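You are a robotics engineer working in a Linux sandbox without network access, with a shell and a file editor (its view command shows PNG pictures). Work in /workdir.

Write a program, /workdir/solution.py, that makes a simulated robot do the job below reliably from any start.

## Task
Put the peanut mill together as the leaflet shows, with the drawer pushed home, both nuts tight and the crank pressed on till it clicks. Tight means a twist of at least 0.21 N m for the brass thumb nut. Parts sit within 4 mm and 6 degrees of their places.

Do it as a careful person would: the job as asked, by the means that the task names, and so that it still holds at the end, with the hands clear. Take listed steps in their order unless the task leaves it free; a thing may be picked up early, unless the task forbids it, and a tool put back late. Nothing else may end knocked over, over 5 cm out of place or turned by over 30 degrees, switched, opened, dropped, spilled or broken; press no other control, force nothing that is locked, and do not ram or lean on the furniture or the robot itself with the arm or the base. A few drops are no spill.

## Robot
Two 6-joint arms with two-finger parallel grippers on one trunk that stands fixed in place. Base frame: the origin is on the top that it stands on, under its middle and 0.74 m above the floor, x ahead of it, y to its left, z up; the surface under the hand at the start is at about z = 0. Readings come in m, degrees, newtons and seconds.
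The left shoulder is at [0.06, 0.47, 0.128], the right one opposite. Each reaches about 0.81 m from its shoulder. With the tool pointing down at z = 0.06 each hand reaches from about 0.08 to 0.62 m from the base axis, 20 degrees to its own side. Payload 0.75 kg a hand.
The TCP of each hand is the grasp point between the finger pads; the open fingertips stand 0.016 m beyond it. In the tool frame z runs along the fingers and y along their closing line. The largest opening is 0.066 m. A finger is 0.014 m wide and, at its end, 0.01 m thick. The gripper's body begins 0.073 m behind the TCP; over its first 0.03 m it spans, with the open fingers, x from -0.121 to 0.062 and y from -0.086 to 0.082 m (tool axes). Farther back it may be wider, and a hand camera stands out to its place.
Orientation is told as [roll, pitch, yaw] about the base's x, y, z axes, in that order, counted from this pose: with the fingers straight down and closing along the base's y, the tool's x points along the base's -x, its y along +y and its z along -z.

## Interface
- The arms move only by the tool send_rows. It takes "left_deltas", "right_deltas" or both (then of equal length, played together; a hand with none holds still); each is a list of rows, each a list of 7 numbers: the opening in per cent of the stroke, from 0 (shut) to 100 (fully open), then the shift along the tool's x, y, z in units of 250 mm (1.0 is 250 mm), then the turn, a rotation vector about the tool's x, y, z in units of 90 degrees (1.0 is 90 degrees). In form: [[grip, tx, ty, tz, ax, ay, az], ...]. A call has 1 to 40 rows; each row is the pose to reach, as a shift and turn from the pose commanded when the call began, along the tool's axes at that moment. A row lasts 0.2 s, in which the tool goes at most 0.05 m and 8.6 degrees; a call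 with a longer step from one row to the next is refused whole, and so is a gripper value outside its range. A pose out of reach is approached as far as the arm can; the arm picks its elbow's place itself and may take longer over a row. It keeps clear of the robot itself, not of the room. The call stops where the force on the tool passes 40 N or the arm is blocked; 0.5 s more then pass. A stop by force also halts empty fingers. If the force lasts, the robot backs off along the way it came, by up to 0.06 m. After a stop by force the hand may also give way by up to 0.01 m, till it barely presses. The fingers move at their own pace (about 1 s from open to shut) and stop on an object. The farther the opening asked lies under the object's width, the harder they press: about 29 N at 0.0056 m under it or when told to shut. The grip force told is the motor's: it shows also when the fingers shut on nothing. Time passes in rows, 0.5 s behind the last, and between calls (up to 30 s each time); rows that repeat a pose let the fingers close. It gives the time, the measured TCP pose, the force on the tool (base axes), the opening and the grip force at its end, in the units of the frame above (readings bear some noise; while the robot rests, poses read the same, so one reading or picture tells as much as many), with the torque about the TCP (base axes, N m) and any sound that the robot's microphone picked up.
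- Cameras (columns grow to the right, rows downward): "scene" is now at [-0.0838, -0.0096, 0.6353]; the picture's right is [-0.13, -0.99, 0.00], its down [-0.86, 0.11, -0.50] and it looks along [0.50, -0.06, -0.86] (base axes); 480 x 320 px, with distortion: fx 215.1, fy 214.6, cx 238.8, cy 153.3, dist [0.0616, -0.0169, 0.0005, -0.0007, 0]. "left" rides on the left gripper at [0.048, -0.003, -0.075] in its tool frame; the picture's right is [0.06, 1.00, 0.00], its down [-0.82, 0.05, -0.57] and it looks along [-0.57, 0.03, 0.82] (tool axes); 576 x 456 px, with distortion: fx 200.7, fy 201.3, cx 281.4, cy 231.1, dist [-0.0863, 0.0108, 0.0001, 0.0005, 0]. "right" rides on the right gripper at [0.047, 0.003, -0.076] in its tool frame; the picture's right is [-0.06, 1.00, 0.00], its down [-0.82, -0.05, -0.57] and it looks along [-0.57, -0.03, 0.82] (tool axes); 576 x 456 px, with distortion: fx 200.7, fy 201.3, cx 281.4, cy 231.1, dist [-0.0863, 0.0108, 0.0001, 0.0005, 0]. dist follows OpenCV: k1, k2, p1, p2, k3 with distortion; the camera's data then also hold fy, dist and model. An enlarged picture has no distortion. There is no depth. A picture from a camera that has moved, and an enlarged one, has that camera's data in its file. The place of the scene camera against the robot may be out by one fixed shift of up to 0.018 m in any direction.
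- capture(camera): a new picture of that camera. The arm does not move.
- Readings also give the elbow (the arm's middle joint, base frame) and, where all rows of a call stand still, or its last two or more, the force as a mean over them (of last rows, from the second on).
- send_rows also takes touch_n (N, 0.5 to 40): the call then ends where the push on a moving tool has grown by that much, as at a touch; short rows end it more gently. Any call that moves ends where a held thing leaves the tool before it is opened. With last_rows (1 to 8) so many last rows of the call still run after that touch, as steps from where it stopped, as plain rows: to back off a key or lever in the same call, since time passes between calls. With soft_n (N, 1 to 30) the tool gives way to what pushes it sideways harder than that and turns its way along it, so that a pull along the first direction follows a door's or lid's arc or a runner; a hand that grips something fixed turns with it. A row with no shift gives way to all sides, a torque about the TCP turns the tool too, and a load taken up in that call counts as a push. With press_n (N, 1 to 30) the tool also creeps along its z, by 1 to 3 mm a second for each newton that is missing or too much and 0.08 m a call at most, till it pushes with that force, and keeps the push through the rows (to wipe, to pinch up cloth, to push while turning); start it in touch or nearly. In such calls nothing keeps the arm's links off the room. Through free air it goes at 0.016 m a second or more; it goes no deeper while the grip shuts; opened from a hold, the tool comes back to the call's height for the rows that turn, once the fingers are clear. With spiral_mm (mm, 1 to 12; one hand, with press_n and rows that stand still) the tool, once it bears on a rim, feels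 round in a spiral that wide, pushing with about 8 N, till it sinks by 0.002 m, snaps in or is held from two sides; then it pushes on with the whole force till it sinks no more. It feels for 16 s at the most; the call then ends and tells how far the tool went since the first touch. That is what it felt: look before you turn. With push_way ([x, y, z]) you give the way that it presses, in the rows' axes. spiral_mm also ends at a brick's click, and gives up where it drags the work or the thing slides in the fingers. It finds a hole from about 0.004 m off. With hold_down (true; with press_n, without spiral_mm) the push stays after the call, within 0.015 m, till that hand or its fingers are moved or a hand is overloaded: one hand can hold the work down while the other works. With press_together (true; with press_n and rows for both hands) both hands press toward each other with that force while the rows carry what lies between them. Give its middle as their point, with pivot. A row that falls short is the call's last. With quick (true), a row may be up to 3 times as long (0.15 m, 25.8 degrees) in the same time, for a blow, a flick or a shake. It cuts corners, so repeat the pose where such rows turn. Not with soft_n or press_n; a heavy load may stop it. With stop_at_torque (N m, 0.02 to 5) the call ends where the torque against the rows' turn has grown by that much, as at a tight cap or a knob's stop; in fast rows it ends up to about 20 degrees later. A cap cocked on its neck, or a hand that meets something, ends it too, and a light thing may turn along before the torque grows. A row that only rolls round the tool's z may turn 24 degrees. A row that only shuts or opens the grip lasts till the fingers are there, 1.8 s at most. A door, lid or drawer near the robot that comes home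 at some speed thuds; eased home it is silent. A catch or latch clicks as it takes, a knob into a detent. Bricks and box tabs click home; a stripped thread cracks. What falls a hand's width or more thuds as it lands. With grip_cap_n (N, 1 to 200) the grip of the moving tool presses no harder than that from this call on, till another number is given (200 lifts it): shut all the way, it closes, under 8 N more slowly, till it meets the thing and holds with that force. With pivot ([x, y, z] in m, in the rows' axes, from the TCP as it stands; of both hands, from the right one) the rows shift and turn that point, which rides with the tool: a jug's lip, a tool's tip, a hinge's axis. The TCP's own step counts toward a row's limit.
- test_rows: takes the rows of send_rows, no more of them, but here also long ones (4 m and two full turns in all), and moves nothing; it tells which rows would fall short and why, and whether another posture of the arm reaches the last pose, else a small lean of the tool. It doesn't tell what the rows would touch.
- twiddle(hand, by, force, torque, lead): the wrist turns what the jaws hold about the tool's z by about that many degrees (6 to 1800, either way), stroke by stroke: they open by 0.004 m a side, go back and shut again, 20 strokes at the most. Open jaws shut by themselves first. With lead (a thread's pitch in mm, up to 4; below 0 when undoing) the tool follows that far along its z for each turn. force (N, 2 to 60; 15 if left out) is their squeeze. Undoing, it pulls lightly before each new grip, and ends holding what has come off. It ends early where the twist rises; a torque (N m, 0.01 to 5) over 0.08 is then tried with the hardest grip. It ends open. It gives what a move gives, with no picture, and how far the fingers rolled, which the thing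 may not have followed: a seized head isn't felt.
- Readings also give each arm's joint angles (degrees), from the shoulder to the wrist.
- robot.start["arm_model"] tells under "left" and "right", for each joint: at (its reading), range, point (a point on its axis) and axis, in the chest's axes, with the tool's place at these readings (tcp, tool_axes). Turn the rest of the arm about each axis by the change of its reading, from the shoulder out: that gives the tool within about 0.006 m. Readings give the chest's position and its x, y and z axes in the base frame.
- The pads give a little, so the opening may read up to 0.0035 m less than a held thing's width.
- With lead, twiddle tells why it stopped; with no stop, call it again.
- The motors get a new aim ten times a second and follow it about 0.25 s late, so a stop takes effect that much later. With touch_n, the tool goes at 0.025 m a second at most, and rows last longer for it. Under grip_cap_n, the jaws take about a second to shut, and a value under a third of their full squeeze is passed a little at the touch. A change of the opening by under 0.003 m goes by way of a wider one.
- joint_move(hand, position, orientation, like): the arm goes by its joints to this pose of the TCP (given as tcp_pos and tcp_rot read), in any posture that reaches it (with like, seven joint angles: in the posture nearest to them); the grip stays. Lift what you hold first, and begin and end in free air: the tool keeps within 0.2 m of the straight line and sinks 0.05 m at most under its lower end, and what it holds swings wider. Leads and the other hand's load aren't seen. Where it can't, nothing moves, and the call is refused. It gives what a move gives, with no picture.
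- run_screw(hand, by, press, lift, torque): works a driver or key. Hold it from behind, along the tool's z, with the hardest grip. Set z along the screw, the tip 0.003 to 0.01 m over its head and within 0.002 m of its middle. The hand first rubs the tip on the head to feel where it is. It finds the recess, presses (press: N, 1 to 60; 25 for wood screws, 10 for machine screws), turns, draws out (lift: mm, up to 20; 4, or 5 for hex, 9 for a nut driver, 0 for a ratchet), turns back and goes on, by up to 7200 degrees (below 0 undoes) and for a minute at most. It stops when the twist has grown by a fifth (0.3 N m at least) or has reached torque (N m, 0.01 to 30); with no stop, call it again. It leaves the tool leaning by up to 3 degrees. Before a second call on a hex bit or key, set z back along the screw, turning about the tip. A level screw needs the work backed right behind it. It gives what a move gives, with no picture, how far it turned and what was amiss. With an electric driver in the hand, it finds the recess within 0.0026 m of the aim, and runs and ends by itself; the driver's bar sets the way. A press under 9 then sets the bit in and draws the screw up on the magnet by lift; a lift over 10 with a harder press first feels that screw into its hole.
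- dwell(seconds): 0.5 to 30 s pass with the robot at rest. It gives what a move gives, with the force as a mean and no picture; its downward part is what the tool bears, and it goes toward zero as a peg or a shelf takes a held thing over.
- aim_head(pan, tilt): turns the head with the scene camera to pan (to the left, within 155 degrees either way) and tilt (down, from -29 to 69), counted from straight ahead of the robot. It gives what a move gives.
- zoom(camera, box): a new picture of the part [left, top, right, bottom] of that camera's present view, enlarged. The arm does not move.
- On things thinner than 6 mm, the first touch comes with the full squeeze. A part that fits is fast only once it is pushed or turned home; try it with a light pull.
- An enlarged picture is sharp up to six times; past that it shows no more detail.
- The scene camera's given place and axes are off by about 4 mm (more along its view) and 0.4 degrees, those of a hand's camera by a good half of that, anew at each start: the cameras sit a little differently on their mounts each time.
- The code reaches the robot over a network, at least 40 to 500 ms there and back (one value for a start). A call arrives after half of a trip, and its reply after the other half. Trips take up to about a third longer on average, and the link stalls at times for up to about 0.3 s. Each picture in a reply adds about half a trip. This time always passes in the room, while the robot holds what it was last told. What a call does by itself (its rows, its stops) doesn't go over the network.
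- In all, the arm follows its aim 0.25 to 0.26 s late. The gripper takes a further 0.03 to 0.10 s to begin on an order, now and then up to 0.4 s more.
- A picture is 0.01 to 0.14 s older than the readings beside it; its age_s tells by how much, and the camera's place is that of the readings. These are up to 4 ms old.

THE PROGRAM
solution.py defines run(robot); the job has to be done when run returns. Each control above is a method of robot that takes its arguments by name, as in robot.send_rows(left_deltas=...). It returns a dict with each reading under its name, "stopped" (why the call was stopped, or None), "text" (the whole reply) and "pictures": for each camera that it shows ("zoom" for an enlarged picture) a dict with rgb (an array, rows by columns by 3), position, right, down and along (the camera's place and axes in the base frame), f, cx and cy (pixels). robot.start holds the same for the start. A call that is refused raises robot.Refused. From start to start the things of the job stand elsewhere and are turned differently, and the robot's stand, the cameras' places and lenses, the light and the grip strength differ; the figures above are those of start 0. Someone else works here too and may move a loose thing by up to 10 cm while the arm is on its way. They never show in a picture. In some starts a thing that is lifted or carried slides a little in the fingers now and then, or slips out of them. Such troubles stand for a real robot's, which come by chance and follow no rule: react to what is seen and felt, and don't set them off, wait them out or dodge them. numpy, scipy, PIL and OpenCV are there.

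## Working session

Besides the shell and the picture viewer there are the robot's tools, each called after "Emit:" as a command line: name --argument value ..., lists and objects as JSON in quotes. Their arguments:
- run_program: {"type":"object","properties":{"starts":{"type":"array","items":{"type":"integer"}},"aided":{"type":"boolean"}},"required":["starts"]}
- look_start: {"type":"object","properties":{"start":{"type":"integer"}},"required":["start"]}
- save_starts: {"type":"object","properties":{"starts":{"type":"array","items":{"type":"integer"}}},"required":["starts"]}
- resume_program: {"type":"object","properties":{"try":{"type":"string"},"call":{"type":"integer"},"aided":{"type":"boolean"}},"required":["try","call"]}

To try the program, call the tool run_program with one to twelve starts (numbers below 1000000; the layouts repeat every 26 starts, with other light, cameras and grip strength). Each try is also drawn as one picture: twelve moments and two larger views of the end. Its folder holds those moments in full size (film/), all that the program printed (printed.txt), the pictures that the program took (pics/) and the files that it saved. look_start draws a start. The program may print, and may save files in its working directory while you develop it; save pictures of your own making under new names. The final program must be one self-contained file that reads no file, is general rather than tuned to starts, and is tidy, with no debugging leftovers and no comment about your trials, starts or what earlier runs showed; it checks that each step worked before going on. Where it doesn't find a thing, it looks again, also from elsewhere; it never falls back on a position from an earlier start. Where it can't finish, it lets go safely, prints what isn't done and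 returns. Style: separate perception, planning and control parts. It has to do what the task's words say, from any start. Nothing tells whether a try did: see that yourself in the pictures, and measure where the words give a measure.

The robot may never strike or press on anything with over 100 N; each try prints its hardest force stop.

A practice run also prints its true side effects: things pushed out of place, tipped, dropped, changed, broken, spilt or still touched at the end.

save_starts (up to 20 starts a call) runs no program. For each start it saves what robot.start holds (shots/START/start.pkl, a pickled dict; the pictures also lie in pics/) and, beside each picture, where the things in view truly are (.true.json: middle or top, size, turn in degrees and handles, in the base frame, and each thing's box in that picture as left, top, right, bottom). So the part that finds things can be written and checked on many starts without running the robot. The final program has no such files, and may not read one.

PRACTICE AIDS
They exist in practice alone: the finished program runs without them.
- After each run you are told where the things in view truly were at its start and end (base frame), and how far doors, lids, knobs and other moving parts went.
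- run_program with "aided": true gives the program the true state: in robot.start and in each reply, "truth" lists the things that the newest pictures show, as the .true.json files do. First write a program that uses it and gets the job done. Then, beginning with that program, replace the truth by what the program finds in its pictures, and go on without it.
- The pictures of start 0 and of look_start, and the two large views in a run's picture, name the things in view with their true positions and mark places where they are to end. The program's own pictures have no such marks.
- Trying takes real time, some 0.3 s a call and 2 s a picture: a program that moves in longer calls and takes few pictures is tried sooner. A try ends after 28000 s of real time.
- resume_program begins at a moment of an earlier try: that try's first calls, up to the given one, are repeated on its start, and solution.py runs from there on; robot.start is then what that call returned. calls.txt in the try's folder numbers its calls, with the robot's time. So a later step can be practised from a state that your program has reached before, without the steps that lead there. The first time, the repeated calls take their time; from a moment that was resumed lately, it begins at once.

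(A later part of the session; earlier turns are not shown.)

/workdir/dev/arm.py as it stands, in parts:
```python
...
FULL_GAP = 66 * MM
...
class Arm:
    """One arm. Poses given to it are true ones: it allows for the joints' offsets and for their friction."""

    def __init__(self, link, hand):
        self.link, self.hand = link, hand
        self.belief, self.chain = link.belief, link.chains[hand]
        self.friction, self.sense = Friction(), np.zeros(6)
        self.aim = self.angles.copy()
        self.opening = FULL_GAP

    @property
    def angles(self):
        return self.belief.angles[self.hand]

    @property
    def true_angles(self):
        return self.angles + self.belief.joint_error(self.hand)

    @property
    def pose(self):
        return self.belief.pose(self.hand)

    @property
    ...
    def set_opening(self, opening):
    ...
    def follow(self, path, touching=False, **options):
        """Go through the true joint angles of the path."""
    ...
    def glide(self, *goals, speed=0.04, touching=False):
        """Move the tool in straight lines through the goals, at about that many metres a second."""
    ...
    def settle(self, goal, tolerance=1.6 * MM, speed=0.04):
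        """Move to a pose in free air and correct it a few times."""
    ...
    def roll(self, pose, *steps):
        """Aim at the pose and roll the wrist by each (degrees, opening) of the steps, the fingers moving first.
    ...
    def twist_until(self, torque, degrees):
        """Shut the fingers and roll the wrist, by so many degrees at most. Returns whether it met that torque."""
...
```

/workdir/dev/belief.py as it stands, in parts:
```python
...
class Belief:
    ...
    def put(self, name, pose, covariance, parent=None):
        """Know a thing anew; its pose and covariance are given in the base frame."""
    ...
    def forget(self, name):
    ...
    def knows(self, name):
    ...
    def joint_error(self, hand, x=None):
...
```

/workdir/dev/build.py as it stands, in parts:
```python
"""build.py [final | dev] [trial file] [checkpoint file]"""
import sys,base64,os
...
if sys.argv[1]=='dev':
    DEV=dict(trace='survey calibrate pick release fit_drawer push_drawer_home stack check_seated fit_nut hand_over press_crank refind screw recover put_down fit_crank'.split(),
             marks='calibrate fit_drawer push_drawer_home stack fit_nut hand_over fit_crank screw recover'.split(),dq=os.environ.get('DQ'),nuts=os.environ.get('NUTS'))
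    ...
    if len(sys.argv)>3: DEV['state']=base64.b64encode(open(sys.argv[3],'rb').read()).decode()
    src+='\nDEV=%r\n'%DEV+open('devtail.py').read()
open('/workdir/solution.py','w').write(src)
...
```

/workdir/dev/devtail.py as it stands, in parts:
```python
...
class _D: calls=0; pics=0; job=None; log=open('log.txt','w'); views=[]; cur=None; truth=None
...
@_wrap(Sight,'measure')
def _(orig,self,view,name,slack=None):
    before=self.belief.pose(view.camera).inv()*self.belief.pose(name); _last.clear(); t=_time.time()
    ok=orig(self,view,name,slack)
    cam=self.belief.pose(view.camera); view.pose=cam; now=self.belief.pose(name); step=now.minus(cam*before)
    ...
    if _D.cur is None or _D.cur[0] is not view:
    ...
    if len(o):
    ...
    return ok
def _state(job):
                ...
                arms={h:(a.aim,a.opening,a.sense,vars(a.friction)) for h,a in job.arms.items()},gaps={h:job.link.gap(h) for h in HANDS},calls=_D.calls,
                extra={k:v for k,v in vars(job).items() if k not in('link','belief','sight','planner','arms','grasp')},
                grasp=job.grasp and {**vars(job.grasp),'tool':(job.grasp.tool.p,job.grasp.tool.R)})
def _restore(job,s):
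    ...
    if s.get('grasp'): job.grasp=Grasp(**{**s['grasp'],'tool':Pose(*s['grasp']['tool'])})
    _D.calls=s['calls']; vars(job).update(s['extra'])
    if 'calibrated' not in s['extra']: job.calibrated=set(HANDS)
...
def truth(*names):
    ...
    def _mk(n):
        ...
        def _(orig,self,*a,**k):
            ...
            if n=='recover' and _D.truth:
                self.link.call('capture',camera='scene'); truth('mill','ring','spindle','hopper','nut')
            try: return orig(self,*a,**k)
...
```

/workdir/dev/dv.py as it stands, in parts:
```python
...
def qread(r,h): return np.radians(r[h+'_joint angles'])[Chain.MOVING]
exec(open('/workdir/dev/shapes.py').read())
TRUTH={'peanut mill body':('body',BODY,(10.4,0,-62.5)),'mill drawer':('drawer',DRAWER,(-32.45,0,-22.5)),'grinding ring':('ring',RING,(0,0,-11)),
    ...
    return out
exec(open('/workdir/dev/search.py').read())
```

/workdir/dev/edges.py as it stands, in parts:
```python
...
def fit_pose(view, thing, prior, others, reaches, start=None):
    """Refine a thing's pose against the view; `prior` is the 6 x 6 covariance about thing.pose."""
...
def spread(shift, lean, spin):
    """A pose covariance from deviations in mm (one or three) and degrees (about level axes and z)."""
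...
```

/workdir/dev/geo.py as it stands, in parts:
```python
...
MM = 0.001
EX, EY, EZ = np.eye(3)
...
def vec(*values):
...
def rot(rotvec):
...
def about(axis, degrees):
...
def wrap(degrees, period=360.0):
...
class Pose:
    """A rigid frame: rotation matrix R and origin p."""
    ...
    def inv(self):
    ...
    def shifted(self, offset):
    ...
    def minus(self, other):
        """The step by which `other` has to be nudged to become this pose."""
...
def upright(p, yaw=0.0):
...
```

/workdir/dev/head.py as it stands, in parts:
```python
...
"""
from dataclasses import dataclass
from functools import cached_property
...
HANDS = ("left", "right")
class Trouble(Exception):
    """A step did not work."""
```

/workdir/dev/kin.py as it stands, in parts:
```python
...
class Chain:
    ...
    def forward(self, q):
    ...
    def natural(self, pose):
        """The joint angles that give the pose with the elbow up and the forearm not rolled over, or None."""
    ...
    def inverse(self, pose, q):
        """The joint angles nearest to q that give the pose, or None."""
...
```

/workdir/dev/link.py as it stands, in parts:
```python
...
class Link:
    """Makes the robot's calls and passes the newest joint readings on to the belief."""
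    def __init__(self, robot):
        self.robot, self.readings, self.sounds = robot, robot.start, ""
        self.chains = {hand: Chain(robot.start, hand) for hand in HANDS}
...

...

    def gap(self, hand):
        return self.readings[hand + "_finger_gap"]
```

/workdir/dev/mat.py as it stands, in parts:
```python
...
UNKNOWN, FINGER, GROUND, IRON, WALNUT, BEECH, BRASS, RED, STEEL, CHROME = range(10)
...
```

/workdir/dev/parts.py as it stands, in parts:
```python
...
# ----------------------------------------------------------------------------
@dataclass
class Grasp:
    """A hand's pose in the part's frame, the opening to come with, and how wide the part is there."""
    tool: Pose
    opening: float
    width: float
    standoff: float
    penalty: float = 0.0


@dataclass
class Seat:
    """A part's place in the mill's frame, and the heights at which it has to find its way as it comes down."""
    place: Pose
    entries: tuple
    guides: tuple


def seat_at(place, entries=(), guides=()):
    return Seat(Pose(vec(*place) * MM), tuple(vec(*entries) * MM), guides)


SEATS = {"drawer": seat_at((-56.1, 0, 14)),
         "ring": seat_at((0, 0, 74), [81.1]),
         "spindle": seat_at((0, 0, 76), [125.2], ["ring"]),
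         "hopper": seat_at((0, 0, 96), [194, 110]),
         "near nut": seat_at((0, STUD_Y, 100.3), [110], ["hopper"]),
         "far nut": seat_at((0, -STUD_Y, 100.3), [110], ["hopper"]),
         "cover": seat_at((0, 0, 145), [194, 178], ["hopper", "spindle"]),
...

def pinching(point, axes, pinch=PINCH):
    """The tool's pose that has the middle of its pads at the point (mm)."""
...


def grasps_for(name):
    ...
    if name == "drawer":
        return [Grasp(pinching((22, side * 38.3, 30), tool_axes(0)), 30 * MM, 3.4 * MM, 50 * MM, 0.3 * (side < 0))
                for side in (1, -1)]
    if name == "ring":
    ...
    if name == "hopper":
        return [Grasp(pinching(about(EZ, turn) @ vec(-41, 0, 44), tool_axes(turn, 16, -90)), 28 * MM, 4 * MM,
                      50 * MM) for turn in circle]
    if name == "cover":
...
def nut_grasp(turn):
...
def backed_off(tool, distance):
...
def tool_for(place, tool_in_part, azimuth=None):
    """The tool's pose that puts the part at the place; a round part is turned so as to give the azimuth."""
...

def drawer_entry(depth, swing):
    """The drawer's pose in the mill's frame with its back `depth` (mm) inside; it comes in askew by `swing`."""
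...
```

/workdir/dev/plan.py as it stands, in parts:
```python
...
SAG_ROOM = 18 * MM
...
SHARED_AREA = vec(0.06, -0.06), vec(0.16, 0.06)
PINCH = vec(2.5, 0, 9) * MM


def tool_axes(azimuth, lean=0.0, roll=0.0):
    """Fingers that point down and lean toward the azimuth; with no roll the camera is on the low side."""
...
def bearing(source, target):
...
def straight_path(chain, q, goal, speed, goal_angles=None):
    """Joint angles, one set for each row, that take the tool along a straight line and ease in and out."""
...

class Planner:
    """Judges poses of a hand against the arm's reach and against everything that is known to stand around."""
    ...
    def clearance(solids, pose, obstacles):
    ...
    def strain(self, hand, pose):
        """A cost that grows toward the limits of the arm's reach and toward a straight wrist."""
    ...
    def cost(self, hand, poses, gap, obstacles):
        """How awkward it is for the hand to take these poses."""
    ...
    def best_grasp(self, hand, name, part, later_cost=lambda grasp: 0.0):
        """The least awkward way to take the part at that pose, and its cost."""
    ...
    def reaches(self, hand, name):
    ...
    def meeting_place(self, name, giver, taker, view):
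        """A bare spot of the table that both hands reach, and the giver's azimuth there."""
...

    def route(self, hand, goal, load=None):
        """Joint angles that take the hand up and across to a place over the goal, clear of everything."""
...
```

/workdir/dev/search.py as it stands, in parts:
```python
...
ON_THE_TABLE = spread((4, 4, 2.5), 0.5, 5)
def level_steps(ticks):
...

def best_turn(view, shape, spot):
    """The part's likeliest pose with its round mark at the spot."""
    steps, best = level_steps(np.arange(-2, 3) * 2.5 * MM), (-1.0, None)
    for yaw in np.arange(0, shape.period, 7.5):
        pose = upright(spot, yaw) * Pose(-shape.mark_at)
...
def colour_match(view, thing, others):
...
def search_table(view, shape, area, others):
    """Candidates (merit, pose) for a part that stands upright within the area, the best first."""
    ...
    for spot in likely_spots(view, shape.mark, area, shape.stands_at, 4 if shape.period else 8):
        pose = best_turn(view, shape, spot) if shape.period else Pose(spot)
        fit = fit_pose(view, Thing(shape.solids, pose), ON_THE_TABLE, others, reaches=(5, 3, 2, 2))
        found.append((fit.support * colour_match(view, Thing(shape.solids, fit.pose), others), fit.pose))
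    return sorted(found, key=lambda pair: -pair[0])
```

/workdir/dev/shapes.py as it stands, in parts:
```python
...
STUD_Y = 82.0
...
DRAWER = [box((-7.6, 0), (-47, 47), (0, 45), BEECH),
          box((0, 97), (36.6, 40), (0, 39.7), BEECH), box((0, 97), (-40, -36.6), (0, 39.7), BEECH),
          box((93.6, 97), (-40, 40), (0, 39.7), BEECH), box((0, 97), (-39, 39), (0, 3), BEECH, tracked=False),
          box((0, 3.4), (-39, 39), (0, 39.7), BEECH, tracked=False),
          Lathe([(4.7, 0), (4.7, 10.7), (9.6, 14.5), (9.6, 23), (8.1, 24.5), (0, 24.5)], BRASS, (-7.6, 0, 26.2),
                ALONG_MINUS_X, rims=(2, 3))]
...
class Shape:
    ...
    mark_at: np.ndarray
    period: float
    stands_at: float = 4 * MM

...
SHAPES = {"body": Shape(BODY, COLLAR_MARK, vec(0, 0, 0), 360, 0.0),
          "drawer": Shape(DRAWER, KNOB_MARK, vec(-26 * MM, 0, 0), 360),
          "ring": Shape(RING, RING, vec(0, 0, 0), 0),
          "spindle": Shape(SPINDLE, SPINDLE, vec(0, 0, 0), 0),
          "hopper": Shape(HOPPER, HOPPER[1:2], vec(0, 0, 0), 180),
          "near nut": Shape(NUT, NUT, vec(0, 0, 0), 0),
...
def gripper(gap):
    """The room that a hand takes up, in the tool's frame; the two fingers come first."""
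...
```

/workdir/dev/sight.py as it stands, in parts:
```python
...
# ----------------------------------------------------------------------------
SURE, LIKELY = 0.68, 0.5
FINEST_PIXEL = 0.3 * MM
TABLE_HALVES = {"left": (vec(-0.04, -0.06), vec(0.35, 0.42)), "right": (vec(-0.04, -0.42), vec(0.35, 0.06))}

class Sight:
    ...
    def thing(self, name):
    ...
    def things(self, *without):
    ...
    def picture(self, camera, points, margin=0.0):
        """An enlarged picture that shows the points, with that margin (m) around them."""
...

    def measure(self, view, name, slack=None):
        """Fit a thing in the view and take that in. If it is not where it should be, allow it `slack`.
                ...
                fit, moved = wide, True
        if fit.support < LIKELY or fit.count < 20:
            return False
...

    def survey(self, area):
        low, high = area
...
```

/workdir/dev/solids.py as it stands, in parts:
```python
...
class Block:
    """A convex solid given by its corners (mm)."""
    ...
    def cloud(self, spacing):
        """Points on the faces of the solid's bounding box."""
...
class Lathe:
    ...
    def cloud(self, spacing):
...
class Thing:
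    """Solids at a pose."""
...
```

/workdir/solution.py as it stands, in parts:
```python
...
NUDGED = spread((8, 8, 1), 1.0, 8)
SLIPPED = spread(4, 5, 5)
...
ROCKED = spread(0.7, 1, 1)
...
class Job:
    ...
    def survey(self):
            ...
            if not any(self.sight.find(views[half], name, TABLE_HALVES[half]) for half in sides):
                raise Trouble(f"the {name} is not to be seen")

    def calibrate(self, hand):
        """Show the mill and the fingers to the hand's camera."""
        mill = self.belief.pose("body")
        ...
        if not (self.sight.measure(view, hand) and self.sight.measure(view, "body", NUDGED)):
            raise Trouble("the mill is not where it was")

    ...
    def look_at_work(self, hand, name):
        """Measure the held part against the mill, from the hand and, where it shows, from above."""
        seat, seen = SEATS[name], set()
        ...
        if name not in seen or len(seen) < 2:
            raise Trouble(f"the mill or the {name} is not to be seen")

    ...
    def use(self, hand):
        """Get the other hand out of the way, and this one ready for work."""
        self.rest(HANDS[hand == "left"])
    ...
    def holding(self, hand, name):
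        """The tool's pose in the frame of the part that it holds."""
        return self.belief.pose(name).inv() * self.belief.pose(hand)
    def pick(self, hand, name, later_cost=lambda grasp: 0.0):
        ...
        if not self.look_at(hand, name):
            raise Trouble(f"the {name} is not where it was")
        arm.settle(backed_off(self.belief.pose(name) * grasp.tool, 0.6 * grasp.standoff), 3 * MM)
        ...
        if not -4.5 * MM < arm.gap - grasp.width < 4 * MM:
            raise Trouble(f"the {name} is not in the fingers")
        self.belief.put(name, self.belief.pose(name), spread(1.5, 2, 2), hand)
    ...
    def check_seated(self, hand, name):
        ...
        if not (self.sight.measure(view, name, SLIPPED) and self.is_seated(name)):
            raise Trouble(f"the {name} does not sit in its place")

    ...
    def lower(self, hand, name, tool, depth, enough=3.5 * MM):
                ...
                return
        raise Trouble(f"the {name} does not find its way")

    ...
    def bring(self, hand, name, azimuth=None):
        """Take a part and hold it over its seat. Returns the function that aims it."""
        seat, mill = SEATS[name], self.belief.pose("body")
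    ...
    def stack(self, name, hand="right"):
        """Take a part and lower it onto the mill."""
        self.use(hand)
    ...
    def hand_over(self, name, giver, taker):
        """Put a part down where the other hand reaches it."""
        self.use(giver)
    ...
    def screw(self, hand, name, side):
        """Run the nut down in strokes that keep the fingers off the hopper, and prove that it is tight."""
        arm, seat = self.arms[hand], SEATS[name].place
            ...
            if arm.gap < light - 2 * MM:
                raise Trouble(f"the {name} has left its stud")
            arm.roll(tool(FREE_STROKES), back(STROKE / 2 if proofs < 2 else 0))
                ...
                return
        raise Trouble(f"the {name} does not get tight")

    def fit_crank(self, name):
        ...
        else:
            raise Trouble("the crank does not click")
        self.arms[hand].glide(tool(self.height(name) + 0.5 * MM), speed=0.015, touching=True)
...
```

```bash
cd /workdir; cp -r dev dev_bak3; cd dev
python3 - <<'E'
import re
def sub(f,a,b,n=1):
    s=open(f).read(); assert a in s,(f,a); open(f,'w').write(s.replace(a,b) if n==0 else s.replace(a,b,n))
# parts
s=open('parts.py').read()
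s=s[:s.index('def drawer_entry')]+'''def drawer_entry(level, pitch):
    """The drawer's pose in the mill's frame with the top of its back that far outside the mouth.

    It enters with its knob raised by `pitch` degrees, which clears the pole, and is level once it is well inside.
    """
    tilt = np.radians(pitch) * np.clip(1 + level / (26 * MM), 0, 1)
    height = DRAWER_BACK[2] * np.cos(tilt)
    slack = SLOT_HEIGHT - height + min(level, 0) * np.tan(tilt)
    back = vec(MOUTH - level, 0, SEATS["drawer"].place.p[2] + min(slack / 2, 3.2 * MM) + height)
    return Pose(back, rot(tilt * EY)) * Pose(-DRAWER_BACK)


def level_of(name, pose):
    """How far a part at that pose in the mill's frame has come along its way in; the level falls as it goes."""
    return MOUTH - pose(DRAWER_BACK)[0] if name == "drawer" else pose.p[2]


def off_line(name, pose):
    """How far a part at that pose in the mill's frame is beside its way in."""
    return np.linalg.norm(np.delete(pose.p - SEATS[name].place.p, 0 if name == "drawer" else 2))
'''
a=s.index('@dataclass\nclass Seat'); b=s.index('def pinching')
s=s[:a]+'''@dataclass
class Seat:
    """A part's place in the mill's frame, and its way there.

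    It is brought to the level `hover`, has to find its way at each of the `entries`, and runs along its `guides`.
    """
    place: Pose
    hover: float
    entries: tuple
    guides: tuple


def seat_at(place, hover, entries, guides=()):
    return Seat(Pose(vec(*place) * MM), hover * MM, tuple(vec(*entries) * MM), guides)


SEATS = {"drawer": seat_at((-56.1, 0, 14), 10, [0]),
         "ring": seat_at((0, 0, 74), 99, [81.1]),
         "spindle": seat_at((0, 0, 76), 143, [125.2], ["ring"]),
         "hopper": seat_at((0, 0, 96), 212, [110]),
         "near nut": seat_at((0, STUD_Y, 100.3), 128, [110], ["hopper"]),
         "far nut": seat_at((0, -STUD_Y, 100.3), 128, [110], ["hopper"]),
         "cover": seat_at((0, 0, 145), 212, [194, 178], ["hopper", "spindle"]),
         "crank": seat_at((0, 0, 178), 212, [194], ["cover", "spindle"])}
MOUTH, SLOT_HEIGHT, DRAWER_BACK = -55 * MM, 47 * MM, vec(97, 0, 40) * MM


'''+s[b:]
s=s.replace('''[Grasp(pinching((22, side * 38.3, 30), tool_axes(0)), 30 * MM, 3.4 * MM, 50 * MM, 0.3 * (side < 0))
                for side in (1, -1)]''','''[Grasp(pinching((22, side * 38.3, 30), tool_axes(0, lean)), 30 * MM, 3.4 * MM, 50 * MM,
                      0.3 * (side < 0) + lean / 60) for side in (1, -1) for lean in (0, 12, 24)]''')
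s=s.replace('28 * MM, 4 * MM,\n','28 * MM, 6 * MM,\n')
open('parts.py','w').write(s)
# planner
s=open('plan.py').read()
s=s[:s.index('    def route(')]+'''    def drawer_pitch(self, hand, tool_in_drawer):
        """The least awkward pitch at which to bring in the drawer, held in that way, and its cost."""
        mill, obstacles = self.belief.pose("body"), self.obstacles(hand, "drawer")
        front = [Block(solid.cloud(10 * MM) / MM, UNKNOWN) for solid in (DRAWER[0], DRAWER[-1])]
        rated = []
        for pitch in (0, 15, 28, 40):
            poses = [mill * drawer_entry(level, pitch) for level in vec(10, 0, -10, -18, -26) * MM]
            room = min(self.clearance(front, pose, self.fixtures) for pose in poses)
            holding = self.cost(hand, [pose * tool_in_drawer for pose in poses[::2]], 0.0, obstacles)
            rated.append((pitch / 20 + (max(0.0, 10 * MM - room) / (3 * MM)) ** 2 + holding, pitch))
        return min(rated)

    def route(self, hand, goal, load=None):
        """Joint angles that take the hand up and across to a place over the goal, clear of everything."""
        chain, q = self.chains[hand], self.belief.angles[hand] + self.belief.joint_error(hand)
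        start = chain.forward(q)
        solids, obstacles = gripper(FULL_GAP), self.obstacles(hand, load)
        if load is not None:
            solids = solids + [Block(start.inv()(self.sight.thing(load).cloud(20 * MM)) / MM, UNKNOWN)]
        for detour, turn_early in DETOURS:
            for height in min(start.p[2], goal.p[2]) + np.r_[-1, np.arange(0, 0.25, 0.015)]:
                stops = [Pose(np.r_[pose.p[:2], max(pose.p[2], height)], pose.R)
                         for pose in (start, goal.shifted(SAG_ROOM * EZ))]
                if detour:
                    stops.insert(1, Pose((stops[0].p + stops[1].p) / 2 + detour * EX, stops[turn_early].R))
                across = path_through(chain, q, stops)
                if across is None:
                    break
                rooms = [self.clearance(solids, chain.forward(angles), obstacles) for angles in across]
                if min(rooms) >= max(4 * MM, min(25 * MM, rooms[0] - 3 * MM, rooms[-1] - 3 * MM)):
                    return (straight_path(chain, q, stops[0], 0.1) if stops[0].p[2] > start.p[2] else []) + across[1:]
        raise Trouble(f"there is no free way for the {hand} hand")
'''
s=s.replace('''class Planner:''','''def path_through(chain, q, stops):
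    """Joint angles from the first stop, which lies near q, through the others; None if one is out of reach."""
    angles = [chain.inverse(stops[0], q)] + [chain.natural(stop) for stop in stops[1:]]
    if any(stop is None for stop in angles):
        return None
    path = angles[:1]
    for stop, end in zip(stops[1:], angles[1:]):
        path += straight_path(chain, path[-1], stop, 0.13, end)
    return path


class Planner:''')
s=s.replace('PINCH = vec(2.5, 0, 9) * MM\n','PINCH = vec(2.5, 0, 9) * MM\nDETOURS = [(0.0, 1), (0.07, 1), (0.07, 0), (0.14, 1), (0.14, 0)]\n')
open('plan.py','w').write(s)
# search: both halves of a full turn
sub('search.py','''def best_turn(view, shape, spot):
    """The part's likeliest pose with its round mark at the spot."""
    steps, best = level_steps(np.arange(-2, 3) * 2.5 * MM), (-1.0, None)
    for yaw in np.arange(0, shape.period, 7.5):''','''def best_turn(view, shape, spot, least_yaw):
    """The part's likeliest pose within half a turn, with its round mark at the spot."""
    steps, best = level_steps(np.arange(-2, 3) * 2.5 * MM), (-1.0, None)
    for yaw in least_yaw + np.arange(0, 180, 7.5):''')
sub('search.py','''        pose = best_turn(view, shape, spot) if shape.period else Pose(spot)
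        fit = fit_pose(view, Thing(shape.solids, pose), ON_THE_TABLE, others, reaches=(5, 3, 2, 2))
        found.append((fit.support * colour_match(view, Thing(shape.solids, fit.pose), others), fit.pose))''','''        for pose in [best_turn(view, shape, spot, yaw - 90) for yaw in range(0, shape.period, 180)] or [Pose(spot)]:
            fit = fit_pose(view, Thing(shape.solids, pose), ON_THE_TABLE, others, reaches=(5, 3, 2, 2))
            found.append((fit.support * colour_match(view, Thing(shape.solids, fit.pose), others), fit.pose))''')
sub('shapes.py','    period: float\n','    period: int\n')
sub('sight.py','SURE, LIKELY = 0.68, 0.5','SURE, LIKELY, POSSIBLE = 0.68, 0.5, 0.42')
sub('sight.py','if fit.support < LIKELY or fit.count < 20','if fit.support < POSSIBLE or fit.count < 20')
E
cat > job.py <<'E'
# ----------------------------------------------------------------------------
# The job
# ----------------------------------------------------------------------------
TRIES = 7
STROKE, FREE_STROKES, MOST_STROKES = 64.0, 34, 70
THREAD_START, PITCH, TIGHT = 108 * MM, 1.25 * MM, 0.22
SEEN_FROM_ABOVE = ("drawer", "hopper", "cover", "crank")
REST = {"left": Pose((0.30, 0.40, 0.24), tool_axes(-15)), "right": Pose((0.30, -0.36, 0.24), tool_axes(25))}
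OVERVIEW = {"left": Pose((0.20, 0.22, 0.25), tool_axes(-50)), "right": Pose((0.20, -0.22, 0.25), tool_axes(50))}


class Job:
    def __init__(self, robot):
        self.link = Link(robot)
        self.belief = self.link.belief
        self.sight = Sight(self.link)
        self.planner = Planner(self.sight)
        self.arms = {hand: Arm(self.link, hand) for hand in HANDS}
        self.grasp, self.taken_from = None, None
        self.calibrated, self.done = set(), []

    # Looking ----------------------------------------------------------------
    def survey(self, needed):
        """Find the mill and the loose parts from above. For what is needed, look again and through the hands."""
        loose = [name for name in SEARCH_ORDER if name not in self.done and self.belief.parent.get(name) not in HANDS]
        missing = self.sight.take_stock("scene", loose)
        if missing:
            for hand in HANDS:
                self.rest(hand)
            missing = self.sight.take_stock("scene", missing)
        for hand in HANDS:
            if {"body", needed} & set(missing) and self.load(hand) is None:
                self.travel(hand, OVERVIEW[hand])
                missing = self.sight.take_stock(hand, missing, [hand])
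                self.rest(hand)
        for name in {"body", needed} & set(missing):
            raise Trouble(f"the {name} is not to be seen")

    def calibrate(self, hand):
        """Show the mill and the fingers to the hand's camera."""
        mill = self.belief.pose("body")
        azimuth = bearing(self.link.chains[hand].shoulder, mill.p)
        back = about(EZ, azimuth) @ vec(-0.06, 0, 0.19)
        self.travel(hand, Pose(mill.p + back, tool_axes(azimuth, 5)))
        tips = self.belief.pose(hand)([(0, y, z) for y in (-0.045, 0.045) for z in (0, 0.02)])
        view = self.sight.picture(hand, np.r_[self.sight.thing("body").cloud(0.05), tips], 15 * MM)
        if not (self.sight.measure(view, hand) and self.sight.measure(view, "body", NUDGED)):
            raise Trouble("the mill is not where it was")

    def look_at(self, hand, name, slack=NUDGED):
        view = self.sight.picture(hand, self.sight.thing(name).cloud(0.02), 14 * MM)
        if not self.sight.measure(view, name, slack):
            raise Trouble(f"the {name} is not where it was")

    def look_at_work(self, hand, name):
        """Measure the held part against the mill, from the hand and, where it shows, from above."""
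        seat, seen = SEATS[name], set()
        target = seat.place.p * vec(1, 1, 0)
        around = self.belief.pose("body")([target + vec(x, y, 73) * MM for x in (-50, 50) for y in (-50, 50)])
        points = np.r_[self.sight.thing(name).cloud(0.02), around]
        for camera in (hand, "scene") if name in SEEN_FROM_ABOVE else (hand,):
            if camera == "scene":
                points = np.r_[points, self.sight.thing("body").cloud(0.05)]
            view = self.sight.picture(camera, points, 8 * MM)
            for part, slack in (("body", NUDGED), *((guide, ROCKED) for guide in seat.guides), (name, SLIPPED)):
                if self.sight.measure(view, part, slack):
                    seen.add(part)
        if name not in seen or len(seen) < 2:
            raise Trouble(f"the mill or the {name} is not to be seen")

    def check_seated(self, hand, name):
        """Look whether the part sits in its place; in case of doubt look from above as well."""
        seat = self.belief.pose("body") * SEATS[name].place
        self.belief.put(name, Pose(seat.p, self.belief.pose("body").R @ self.squared(name)), spread(1.2, 1.5, 2), "body")
        for camera in (hand, "scene"):
            view = self.sight.picture(camera, self.sight.thing(name).cloud(0.02), 30 * MM if camera == hand else 0.07)
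            self.sight.measure(view, "body")
            if self.sight.measure(view, name, SLIPPED) and self.is_seated(name):
                return
            self.rest(hand)
        raise Trouble(f"the {name} does not sit in its place")

    # What is known ----------------------------------------------------------
    def load(self, hand):
        return next((name for name in SEATS if self.belief.parent.get(name) == hand), None)

    def holding(self, hand, name):
        """The tool's pose in the frame of the part that it holds."""
        return self.belief.pose(name).inv() * self.belief.pose(hand)

    def in_mill(self, name):
        return self.belief.pose("body").inv() * self.belief.pose(name)

    def level(self, name):
        return level_of(name, self.in_mill(name))

    def squared(self, name):
        """The nearest turn in the mill's frame at which the part fits its place."""
        yaw, period = self.in_mill(name).yaw, SHAPES[name].period
        return about(EZ, yaw - wrap(yaw, period) if period else yaw)

    def is_seated(self, name):
        miss = self.in_mill(name).minus(Pose(SEATS[name].place.p, self.squared(name)))
        return np.linalg.norm(miss[:3]) < 3.4 * MM and np.linalg.norm(miss[3:]) < np.radians(5)

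    def has_entered(self, name):
        """Whether the part has been let go somewhere along its way in."""
        return (self.belief.parent[name] not in HANDS and off_line(name, self.in_mill(name)) < 6 * MM
                and self.level(name) < SEATS[name].entries[-1] + 1 * MM)

    # Moving -----------------------------------------------------------------
    def travel(self, hand, goal):
        self.arms[hand].follow(self.planner.route(hand, goal, self.load(hand)))
        self.arms[hand].glide(goal, speed=0.07)

    def at_rest(self, hand):
        return np.linalg.norm(self.arms[hand].pose.p - REST[hand].p) < 0.05

    def rest(self, hand):
        if not self.at_rest(hand):
            self.travel(hand, REST[hand])

    def use(self, hand):
        """Get the other hand out of the way, and this one ready for work."""
        self.rest(HANDS[hand == "left"])
        if hand not in self.calibrated:
            self.calibrate(hand)
            self.calibrated.add(hand)

    def reach(self, hand, name, grasp):
        """Put the open fingers around a part."""
        arm = self.arms[hand]
        self.grasp, arm.opening = grasp, grasp.opening
        self.travel(hand, backed_off(self.belief.pose(name) * grasp.tool, grasp.standoff))
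        self.look_at(hand, name)
        arm.settle(backed_off(self.belief.pose(name) * grasp.tool, 0.6 * grasp.standoff), 3 * MM)
        self.look_at(hand, name)
        arm.settle(self.belief.pose(name) * grasp.tool, speed=0.03)

    def is_gripping(self, hand):
        return abs(self.arms[hand].gap - self.grasp.width) < 2.6 * MM

    def grip(self, hand, name, later_cost=lambda grasp: 0.0):
        self.reach(hand, name, self.planner.best_grasp(hand, name, self.belief.pose(name), later_cost)[1])
        self.arms[hand].set_opening(0.0)
        if not self.is_gripping(hand):
            raise Trouble(f"the {name} is not in the fingers")
        if self.belief.parent[name] is None:
            self.taken_from = self.belief.pose(name)
        self.belief.put(name, self.belief.pose(name), spread(1.5, 2, 2), hand)

    def pick(self, hand, name, later_cost=lambda grasp: 0.0):
        """Take a part and lift it clear, unless the hand has it already."""
        if self.load(hand) != name:
            self.grip(hand, name, later_cost)
            self.arms[hand].glide(self.arms[hand].pose.shifted(30 * MM * EZ))

    def release(self, hand, name, onto=None):
        arm, grasp = self.arms[hand], self.grasp
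        self.belief.put(name, self.belief.pose(name), spread(1.5, 1.5, 2), onto)
        arm.set_opening(min(grasp.opening, grasp.width + 16 * MM))
        arm.glide(backed_off(arm.pose, grasp.standoff), speed=0.05)

    def put_down(self, hand, name, spot, azimuth=None):
        arm = self.arms[hand]

        def tool(lift):
            return tool_for(spot.shifted(lift * EZ), self.holding(hand, name), azimuth)

        self.travel(hand, tool(14 * MM))
        self.look_at(hand, name, SLIPPED)
        for lift in vec(2, -2, -5, -8) * MM:
            arm.glide(tool(lift), speed=0.015, touching=True)
            if arm.pose.p[2] - tool(lift).p[2] > 1.5 * MM and lift < 0:
                break
        self.release(hand, name)

    def hand_over(self, name, giver, taker):
        """Put a part down where the other hand reaches it."""
        self.use(giver)
        spot, azimuth = self.planner.meeting_place(name, giver, taker, self.sight.survey("scene", SHARED_AREA))
        self.pick(giver, name)
        self.put_down(giver, name, spot, azimuth)

    # Fitting ----------------------------------------------------------------
    def aiming(self, hand, name, azimuth):
        """A function for the tool's pose that has the held part upright over its seat, at a given level."""
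        seat = SEATS[name]

        def tool(level, aside=(0, 0)):
            middle = self.in_mill("spindle")(EZ * 0.11) if "spindle" in seat.guides else seat.place.p
            place = self.belief.pose("body") * Pose(np.r_[middle[:2] + aside, level])
            return tool_for(place, self.holding(hand, name), azimuth)

        return tool

    def bring(self, hand, name, azimuth=None):
        """Take a part and hold it over its seat. Returns the function that aims it."""
        seat, mill = SEATS[name], self.belief.pose("body")
        if azimuth is None and not SHAPES[name].period:
            azimuth = bearing(self.arms[hand].chain.shoulder, mill(seat.place.p))
        self.pick(hand, name, lambda grasp: 0.0 if azimuth is not None else sum(self.planner.strain(
            hand, (mill * seat.place).shifted(EZ * lift) * grasp.tool) for lift in (0, 0.23 - seat.place.p[2])))
        tool = self.aiming(hand, name, azimuth)
        self.travel(hand, tool(seat.hover))
        self.look_at_work(hand, name)
        return tool

    def line_up(self, hand, name, tool, entry):
        """Bring the held part to just above the level at which it has to find its way."""
        arm = self.arms[hand]
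        if self.level(name) > entry + 30 * MM:
            arm.glide(tool(entry + 20 * MM), speed=0.05)
        arm.glide(tool(min(self.level(name), entry + 16 * MM)), tool(entry + 5 * MM), speed=0.03)
        self.look_at_work(hand, name)

    def feed(self, hand, name, tool, goal, enough=3.5 * MM):
        """Feed the held part in to that level. Where it catches, look again and feel around for the way."""
        arm = self.arms[hand]
        for radius in vec(0, 1.3, 2.0, 2.0, 2.8, 0) * MM:
            if radius:
                level = self.level(name) - 3 * MM
                circle = [radius * vec(np.cos(a), np.sin(a)) for a in np.linspace(0, 2 * np.pi, 9)]
                arm.glide(*[tool(level, aside) for aside in ((0, 0), *circle, (0, 0))], speed=0.01, touching=True)
            while self.level(name) > goal + enough:
                aim = max(goal, self.level(name) - 12 * MM)
                arm.glide(tool(self.level(name) - 1 * MM), tool(aim), speed=0.02, touching=True)
                if aim == goal or self.level(name) > aim + 3.5 * MM:
                    break
            self.look_at_work(hand, name)
            if self.level(name) < goal + enough:
                return
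        way_out = np.arange(self.level(name), SEATS[name].entries[0] + 20 * MM, 10 * MM)
        arm.glide(*[tool(level) for level in way_out], speed=0.03, touching=True)
        raise Trouble(f"the {name} does not find its way")

    # The steps --------------------------------------------------------------
    def fit_drawer(self, name, hand="left"):
        self.use(hand)
        if not self.has_entered(name):
            self.insert_drawer(hand, name)
        self.push_drawer_home(hand, name)
        self.check_seated(hand, name)

    def insert_drawer(self, hand, name):
        arm, hover = self.arms[hand], SEATS[name].hover
        self.pick(hand, name, lambda grasp: self.planner.drawer_pitch(hand, grasp.tool)[0])
        pitch = self.planner.drawer_pitch(hand, self.holding(hand, name))[1]

        def tool(level, aside=(0, 0)):
            return self.belief.pose("body") * drawer_entry(level, pitch).shifted((0, *aside)) * self.holding(hand, name)

        self.travel(hand, tool(hover, (0, 20 * MM)))
        self.look_at_work(hand, name)
        arm.settle(tool(hover))
        self.look_at_work(hand, name)
        arm.settle(tool(4 * MM))
        self.feed(hand, name, tool, -12 * MM)
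        self.feed(hand, name, tool, -50 * MM)
        arm.glide(tool(self.level(name), (0, -3.5 * MM)), speed=0.015, touching=True)
        self.release(hand, name, "body")

    def push_drawer_home(self, hand, name):
        """Push against the knob with the fingers shut."""
        arm, mill = self.arms[hand], self.belief.pose("body")
        out = SEATS[name].place.p[0] - self.in_mill(name).p[0]
        obstacles = self.planner.obstacles(hand, name)

        def behind_knob(azimuth, distance):
            return mill * pinching((BEHIND_KNOB - distance / MM, 0, 38), tool_axes(azimuth))

        azimuth = min(range(-45, 46, 15), key=lambda a: abs(a) / 60 + self.planner.cost(
            hand, [behind_knob(a, out + 10 * MM), behind_knob(a, 0)], 0.0, obstacles))
        self.look_at(hand, name, SLIPPED)
        out, arm.opening = SEATS[name].place.p[0] - self.in_mill(name).p[0], 0.0
        self.travel(hand, behind_knob(azimuth, out + 12 * MM))
        arm.settle(behind_knob(azimuth, out + 8 * MM), 2 * MM)
        for distance in (out / 2, 4 * MM, -12 * MM):
            arm.glide(behind_knob(azimuth, distance), speed=0.015, touching=True)
        self.belief.put(name, mill * SEATS[name].place, SLIPPED, "body")
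        arm.glide(behind_knob(azimuth, 15 * MM))
        arm.opening = FULL_GAP
        arm.glide(behind_knob(azimuth, 15 * MM).shifted(60 * MM * EZ), speed=0.08)

    def stack(self, name, hand="right"):
        """Take a part and lower it onto the mill."""
        self.use(hand)
        seat, tool = SEATS[name], self.bring(hand, name)
        for entry in seat.entries:
            if self.level(name) > entry + 7 * MM:
                self.line_up(hand, name, tool, entry)
            if entry > seat.place.p[2] + 10 * MM:
                self.feed(hand, name, tool, entry - 6 * MM)
        self.feed(hand, name, tool, seat.place.p[2] - 1.5 * MM)
        self.release(hand, name, "body")
        self.check_seated(hand, name)

    def fit_nut(self, name):
        side = np.sign(SEATS[name].place.p[1])
        hand, other = HANDS if side > 0 else HANDS[::-1]
        if self.load(other) == name or self.belief.parent[name] is None and not self.planner.reaches(hand, name):
            self.hand_over(name, other, hand)
        self.use(hand)
        azimuth = self.belief.pose("body").yaw - 90 * side + STROKE / 2
        if self.has_entered(name):
            self.reach(hand, name, nut_grasp(azimuth - self.belief.pose(name).yaw))
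        else:
            tool = self.bring(hand, name, azimuth)
            self.line_up(hand, name, tool, SEATS[name].entries[0])
            self.feed(hand, name, tool, THREAD_START - 2.5 * MM, enough=3.6 * MM)
        self.screw(hand, name, side)
        self.release(hand, name, "body")
        self.check_seated(hand, name)

    def screw(self, hand, name, side):
        """Run the nut down in strokes that keep the fingers off the hopper, and prove that it is tight."""
        arm, seat = self.arms[hand], SEATS[name].place
        loose, light = self.grasp.width + 7 * MM, self.grasp.width - 3 * MM

        def tool(strokes):
            height = max(seat.p[2], THREAD_START - PITCH * strokes * STROKE / 360)
            return self.belief.pose("body") * Pose(np.r_[seat.p[:2], height]) * nut_grasp(-90 * side).tool

        def back(azimuth=STROKE / 2):
            return -wrap(bearing(tool(0).R[:, 0], (0, 0)) + azimuth - bearing(arm.pose.R[:, 0], (0, 0))), loose

        self.belief.put(name, self.belief.pose("body") * seat.shifted(4 * MM * EZ), spread((0.5, 0.5, 4), 1, 2), "body")
        arm.roll(tool(0).shifted(-1.5 * MM * EZ), (STROKE, 0.0))
        for strokes in range(1, FREE_STROKES, 3):
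            arm.roll(tool(strokes + 1), back(), *[(STROKE, light), (-STROKE, loose)] * 3)
        proofs = 0
        for _ in range(FREE_STROKES, MOST_STROKES):
            proofs = proofs + 1 if arm.twist_until(TIGHT, STROKE) else 0
            if not self.is_gripping(hand):
                raise Trouble(f"the {name} has left its stud")
            arm.roll(tool(FREE_STROKES), back(STROKE / 2 if proofs < 2 else 0))
            if proofs == 2:
                return
        raise Trouble(f"the {name} does not get tight")

    def fit_crank(self, name, hand="right"):
        self.use(hand)
        if not self.link.has_clicked:
            self.press_crank(hand, name)
        self.check_seated(hand, name)

    def press_crank(self, hand, name):
        arm, seat = self.arms[hand], SEATS[name]
        tool = self.bring(hand, name)
        self.line_up(hand, name, tool, seat.entries[0])
        self.feed(hand, name, tool, seat.entries[0] - 6 * MM)
        for beyond in vec(-2, 2, 5, 8, 12, 16) * MM:
            if not self.link.has_clicked:
                arm.glide(tool(seat.place.p[2] - beyond), speed=0.015, touching=True)
        arm.glide(tool(self.level(name) + 0.5 * MM), speed=0.015, touching=True)
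        if not self.link.has_clicked:
            raise Trouble("the crank does not click")
        self.release(hand, name, "body")

    # The whole job ----------------------------------------------------------
    def recover(self, name):
        """Get the empty hands clear after a step has failed, and find out where things are."""
        for hand, arm in self.arms.items():
            if self.load(hand) and not self.is_gripping(hand):
                self.belief.put(name, self.belief.pose(name), SLIPPED)
            if self.load(hand):
                self.look_at(hand, name, 9 * SLIPPED)
            elif not self.at_rest(hand):
                arm.set_opening(max(arm.opening, min(arm.gap + 12 * MM, FULL_GAP)))
                if arm.pose.p[2] < 0.22:
                    arm.glide(backed_off(arm.pose, 30 * MM))
                self.rest(hand)
        self.survey(name)

    def attempt(self, step, name):
        for attempt in range(TRIES):
            try:
                if attempt:
                    self.recover(name)
                elif not self.belief.knows(name):
                    self.survey(name)
                return step(name)
            except Trouble:
                if attempt == TRIES - 1:
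                    raise

    def clear_away(self):
        """Put back what a hand still holds, and get the hands clear."""
        for hand, arm in self.arms.items():
            for _ in range(2):
                with suppress(Trouble):
                    if self.load(hand) and self.is_gripping(hand):
                        self.put_down(hand, self.load(hand), self.taken_from)
            with suppress(Trouble):
                if arm.squeeze > 3:
                    arm.set_opening(min(arm.gap + 12 * MM, FULL_GAP))
                self.rest(hand)

    def assemble(self):
        steps = {"drawer": self.fit_drawer, "ring": self.stack, "spindle": self.stack, "hopper": self.stack,
                 "near nut": self.fit_nut, "far nut": self.fit_nut, "cover": self.stack, "crank": self.fit_crank}
        try:
            for name, step in steps.items():
                self.attempt(step, name)
                self.done.append(name)
            print("The mill is put together.")
        except Trouble as trouble:
            print(f"Stopped, because {trouble}. Not fitted:", ", ".join(name for name in steps if name not in self.done))
        finally:
            self.clear_away()


def run(robot):
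    Job(robot).assemble()
E
python3 - <<'E'
def sub(f,a,b,n=1):
    s=open(f).read(); assert a in s,(f,a); open(f,'w').write(s.replace(a,b) if n==0 else s.replace(a,b,n))
sub('head.py','from dataclasses','from contextlib import suppress\nfrom dataclasses')
sub('parts.py','MOUTH, SLOT_HEIGHT, DRAWER_BACK = -55 * MM, 47 * MM, vec(97, 0, 40) * MM\n','MOUTH, SLOT_HEIGHT, DRAWER_BACK = -55 * MM, 47 * MM, vec(97, 0, 40) * MM\nBEHIND_KNOB = -95.2\n')
sub('link.py','self.robot, self.readings, self.sounds = robot, robot.start, ""','self.robot, self.readings, self.sounds = robot, robot.start, ""')
sub('link.py','''    def gap(self, hand):''','''    @property
    def has_clicked(self):
        return "snap" in self.sounds or "click" in self.sounds

    def gap(self, hand):''')
sub('job.py','''                self.done.append(name)
''','''                self.done.append(name)
                self.link.sounds = ""
''')
sub('sight.py','''FINEST_PIXEL = 0.3 * MM
''','''NUDGED, SLIPPED, ROCKED = spread((8, 8, 1), 1.0, 8), spread(4, 5, 5), spread(0.7, 1, 1)
FINEST_PIXEL = 0.3 * MM
SEARCH_ORDER = {"body": "left", "cover": "right", "ring": "right", "crank": "right", "hopper": "right",
                "drawer": "left", "near nut": "left", "far nut": "left", "spindle": "right"}
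''')
s=open('sight.py').read()
s=s[:s.index('    def survey(')]+'''    def survey(self, camera, area):
        low, high = area
        corners = [(x, y, z) for x in (low[0], high[0]) for y in (low[1], high[1]) for z in (0, 0.06)]
        return self.picture(camera, np.array(corners))

    def take_stock(self, camera, names, halves=HANDS):
        """Confirm the things at their places or search those halves of the table. Returns the ones not found."""
        views = {half: self.survey(camera, TABLE_HALVES[half]) for half in halves}
        missing = [name for name in names if not (self.belief.knows(name) and any(
            self.measure(view, name, least=SURE - 0.1) for view in views.values()))]
        for name in missing:
            if name != "body":
                self.belief.forget(name)
        return [name for name in missing if not any(
            self.find(views[half], name, TABLE_HALVES[half])
            for half in sorted(halves, key=lambda half: half != SEARCH_ORDER[name]))]

    def find(self, view, name, area):
        """Search the area of the table for a part and take in where it stands. Returns whether it was found."""
        view.pose = self.belief.pose(view.camera)
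        shape, others = SHAPES[name], self.things(name)
        taken = [self.belief.pose(other).p for other in SHAPES if other != name and self.belief.knows(other)]
        for merit, pose in search_table(view, shape, area, others):
            if merit > LIKELY and all(np.linalg.norm(pose.p - place) > 22 * MM for place in taken):
                standing = upright(np.r_[pose.p[:2], shape.stands_at], pose.yaw)
                self.belief.put(name, standing, spread((15, 15, 0.5 if name == "body" else 2), 0.15, 5))
                self.measure(view, name)
                return True
        return False
'''
s=s.replace('def measure(self, view, name, slack=None):','def measure(self, view, name, slack=None, least=POSSIBLE):').replace('if fit.support < POSSIBLE or','if fit.support < least or')
open('sight.py','w').write(s)
sub('devtail.py','''def _(orig,self,view,name,slack=None):
    before''','''def _(orig,self,view,name,slack=None,**kw):
    before''')
sub('devtail.py','ok=orig(self,view,name,slack)','ok=orig(self,view,name,slack,**kw)')
sub('devtail.py',"if k not in('link','belief','sight','planner','arms','grasp')},","if k not in('link','belief','sight','planner','arms','grasp','taken_from')},taken=job.taken_from and (job.taken_from.p,job.taken_from.R),")
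sub('devtail.py',"    _D.calls=s['calls'];","    job.taken_from=s.get('taken') and Pose(*s['taken'])\n    _D.calls=s['calls'];")
sub('devtail.py',"truth('mill','ring','spindle','hopper','nut')","truth(a[0].split()[-1])")
sub('build.py',"trace='survey calibrate pick release fit_drawer push_drawer_home stack check_seated fit_nut hand_over press_crank refind screw recover put_down fit_crank'","trace='survey calibrate grip release fit_drawer push_drawer_home stack check_seated fit_nut hand_over press_crank screw recover put_down fit_crank clear_away'")
sub('job.py','''        for name, step in steps.items():
                self.attempt''','''        for name, step in steps.items():
                if name in self.done:
                    continue
                self.attempt''') if False else None
E
cd ..; python3 dev/build.py dev; grep -n "pose(\"body\")\|knows" dev/plan.py | head; ls shots | tr '\n' ' '
```

```text
built 1970 lines
115:        mill, obstacles = self.belief.pose("body"), self.obstacles(hand, "drawer")
0 1 10 11 12 2 3 4 5 6 7 8 9 
```

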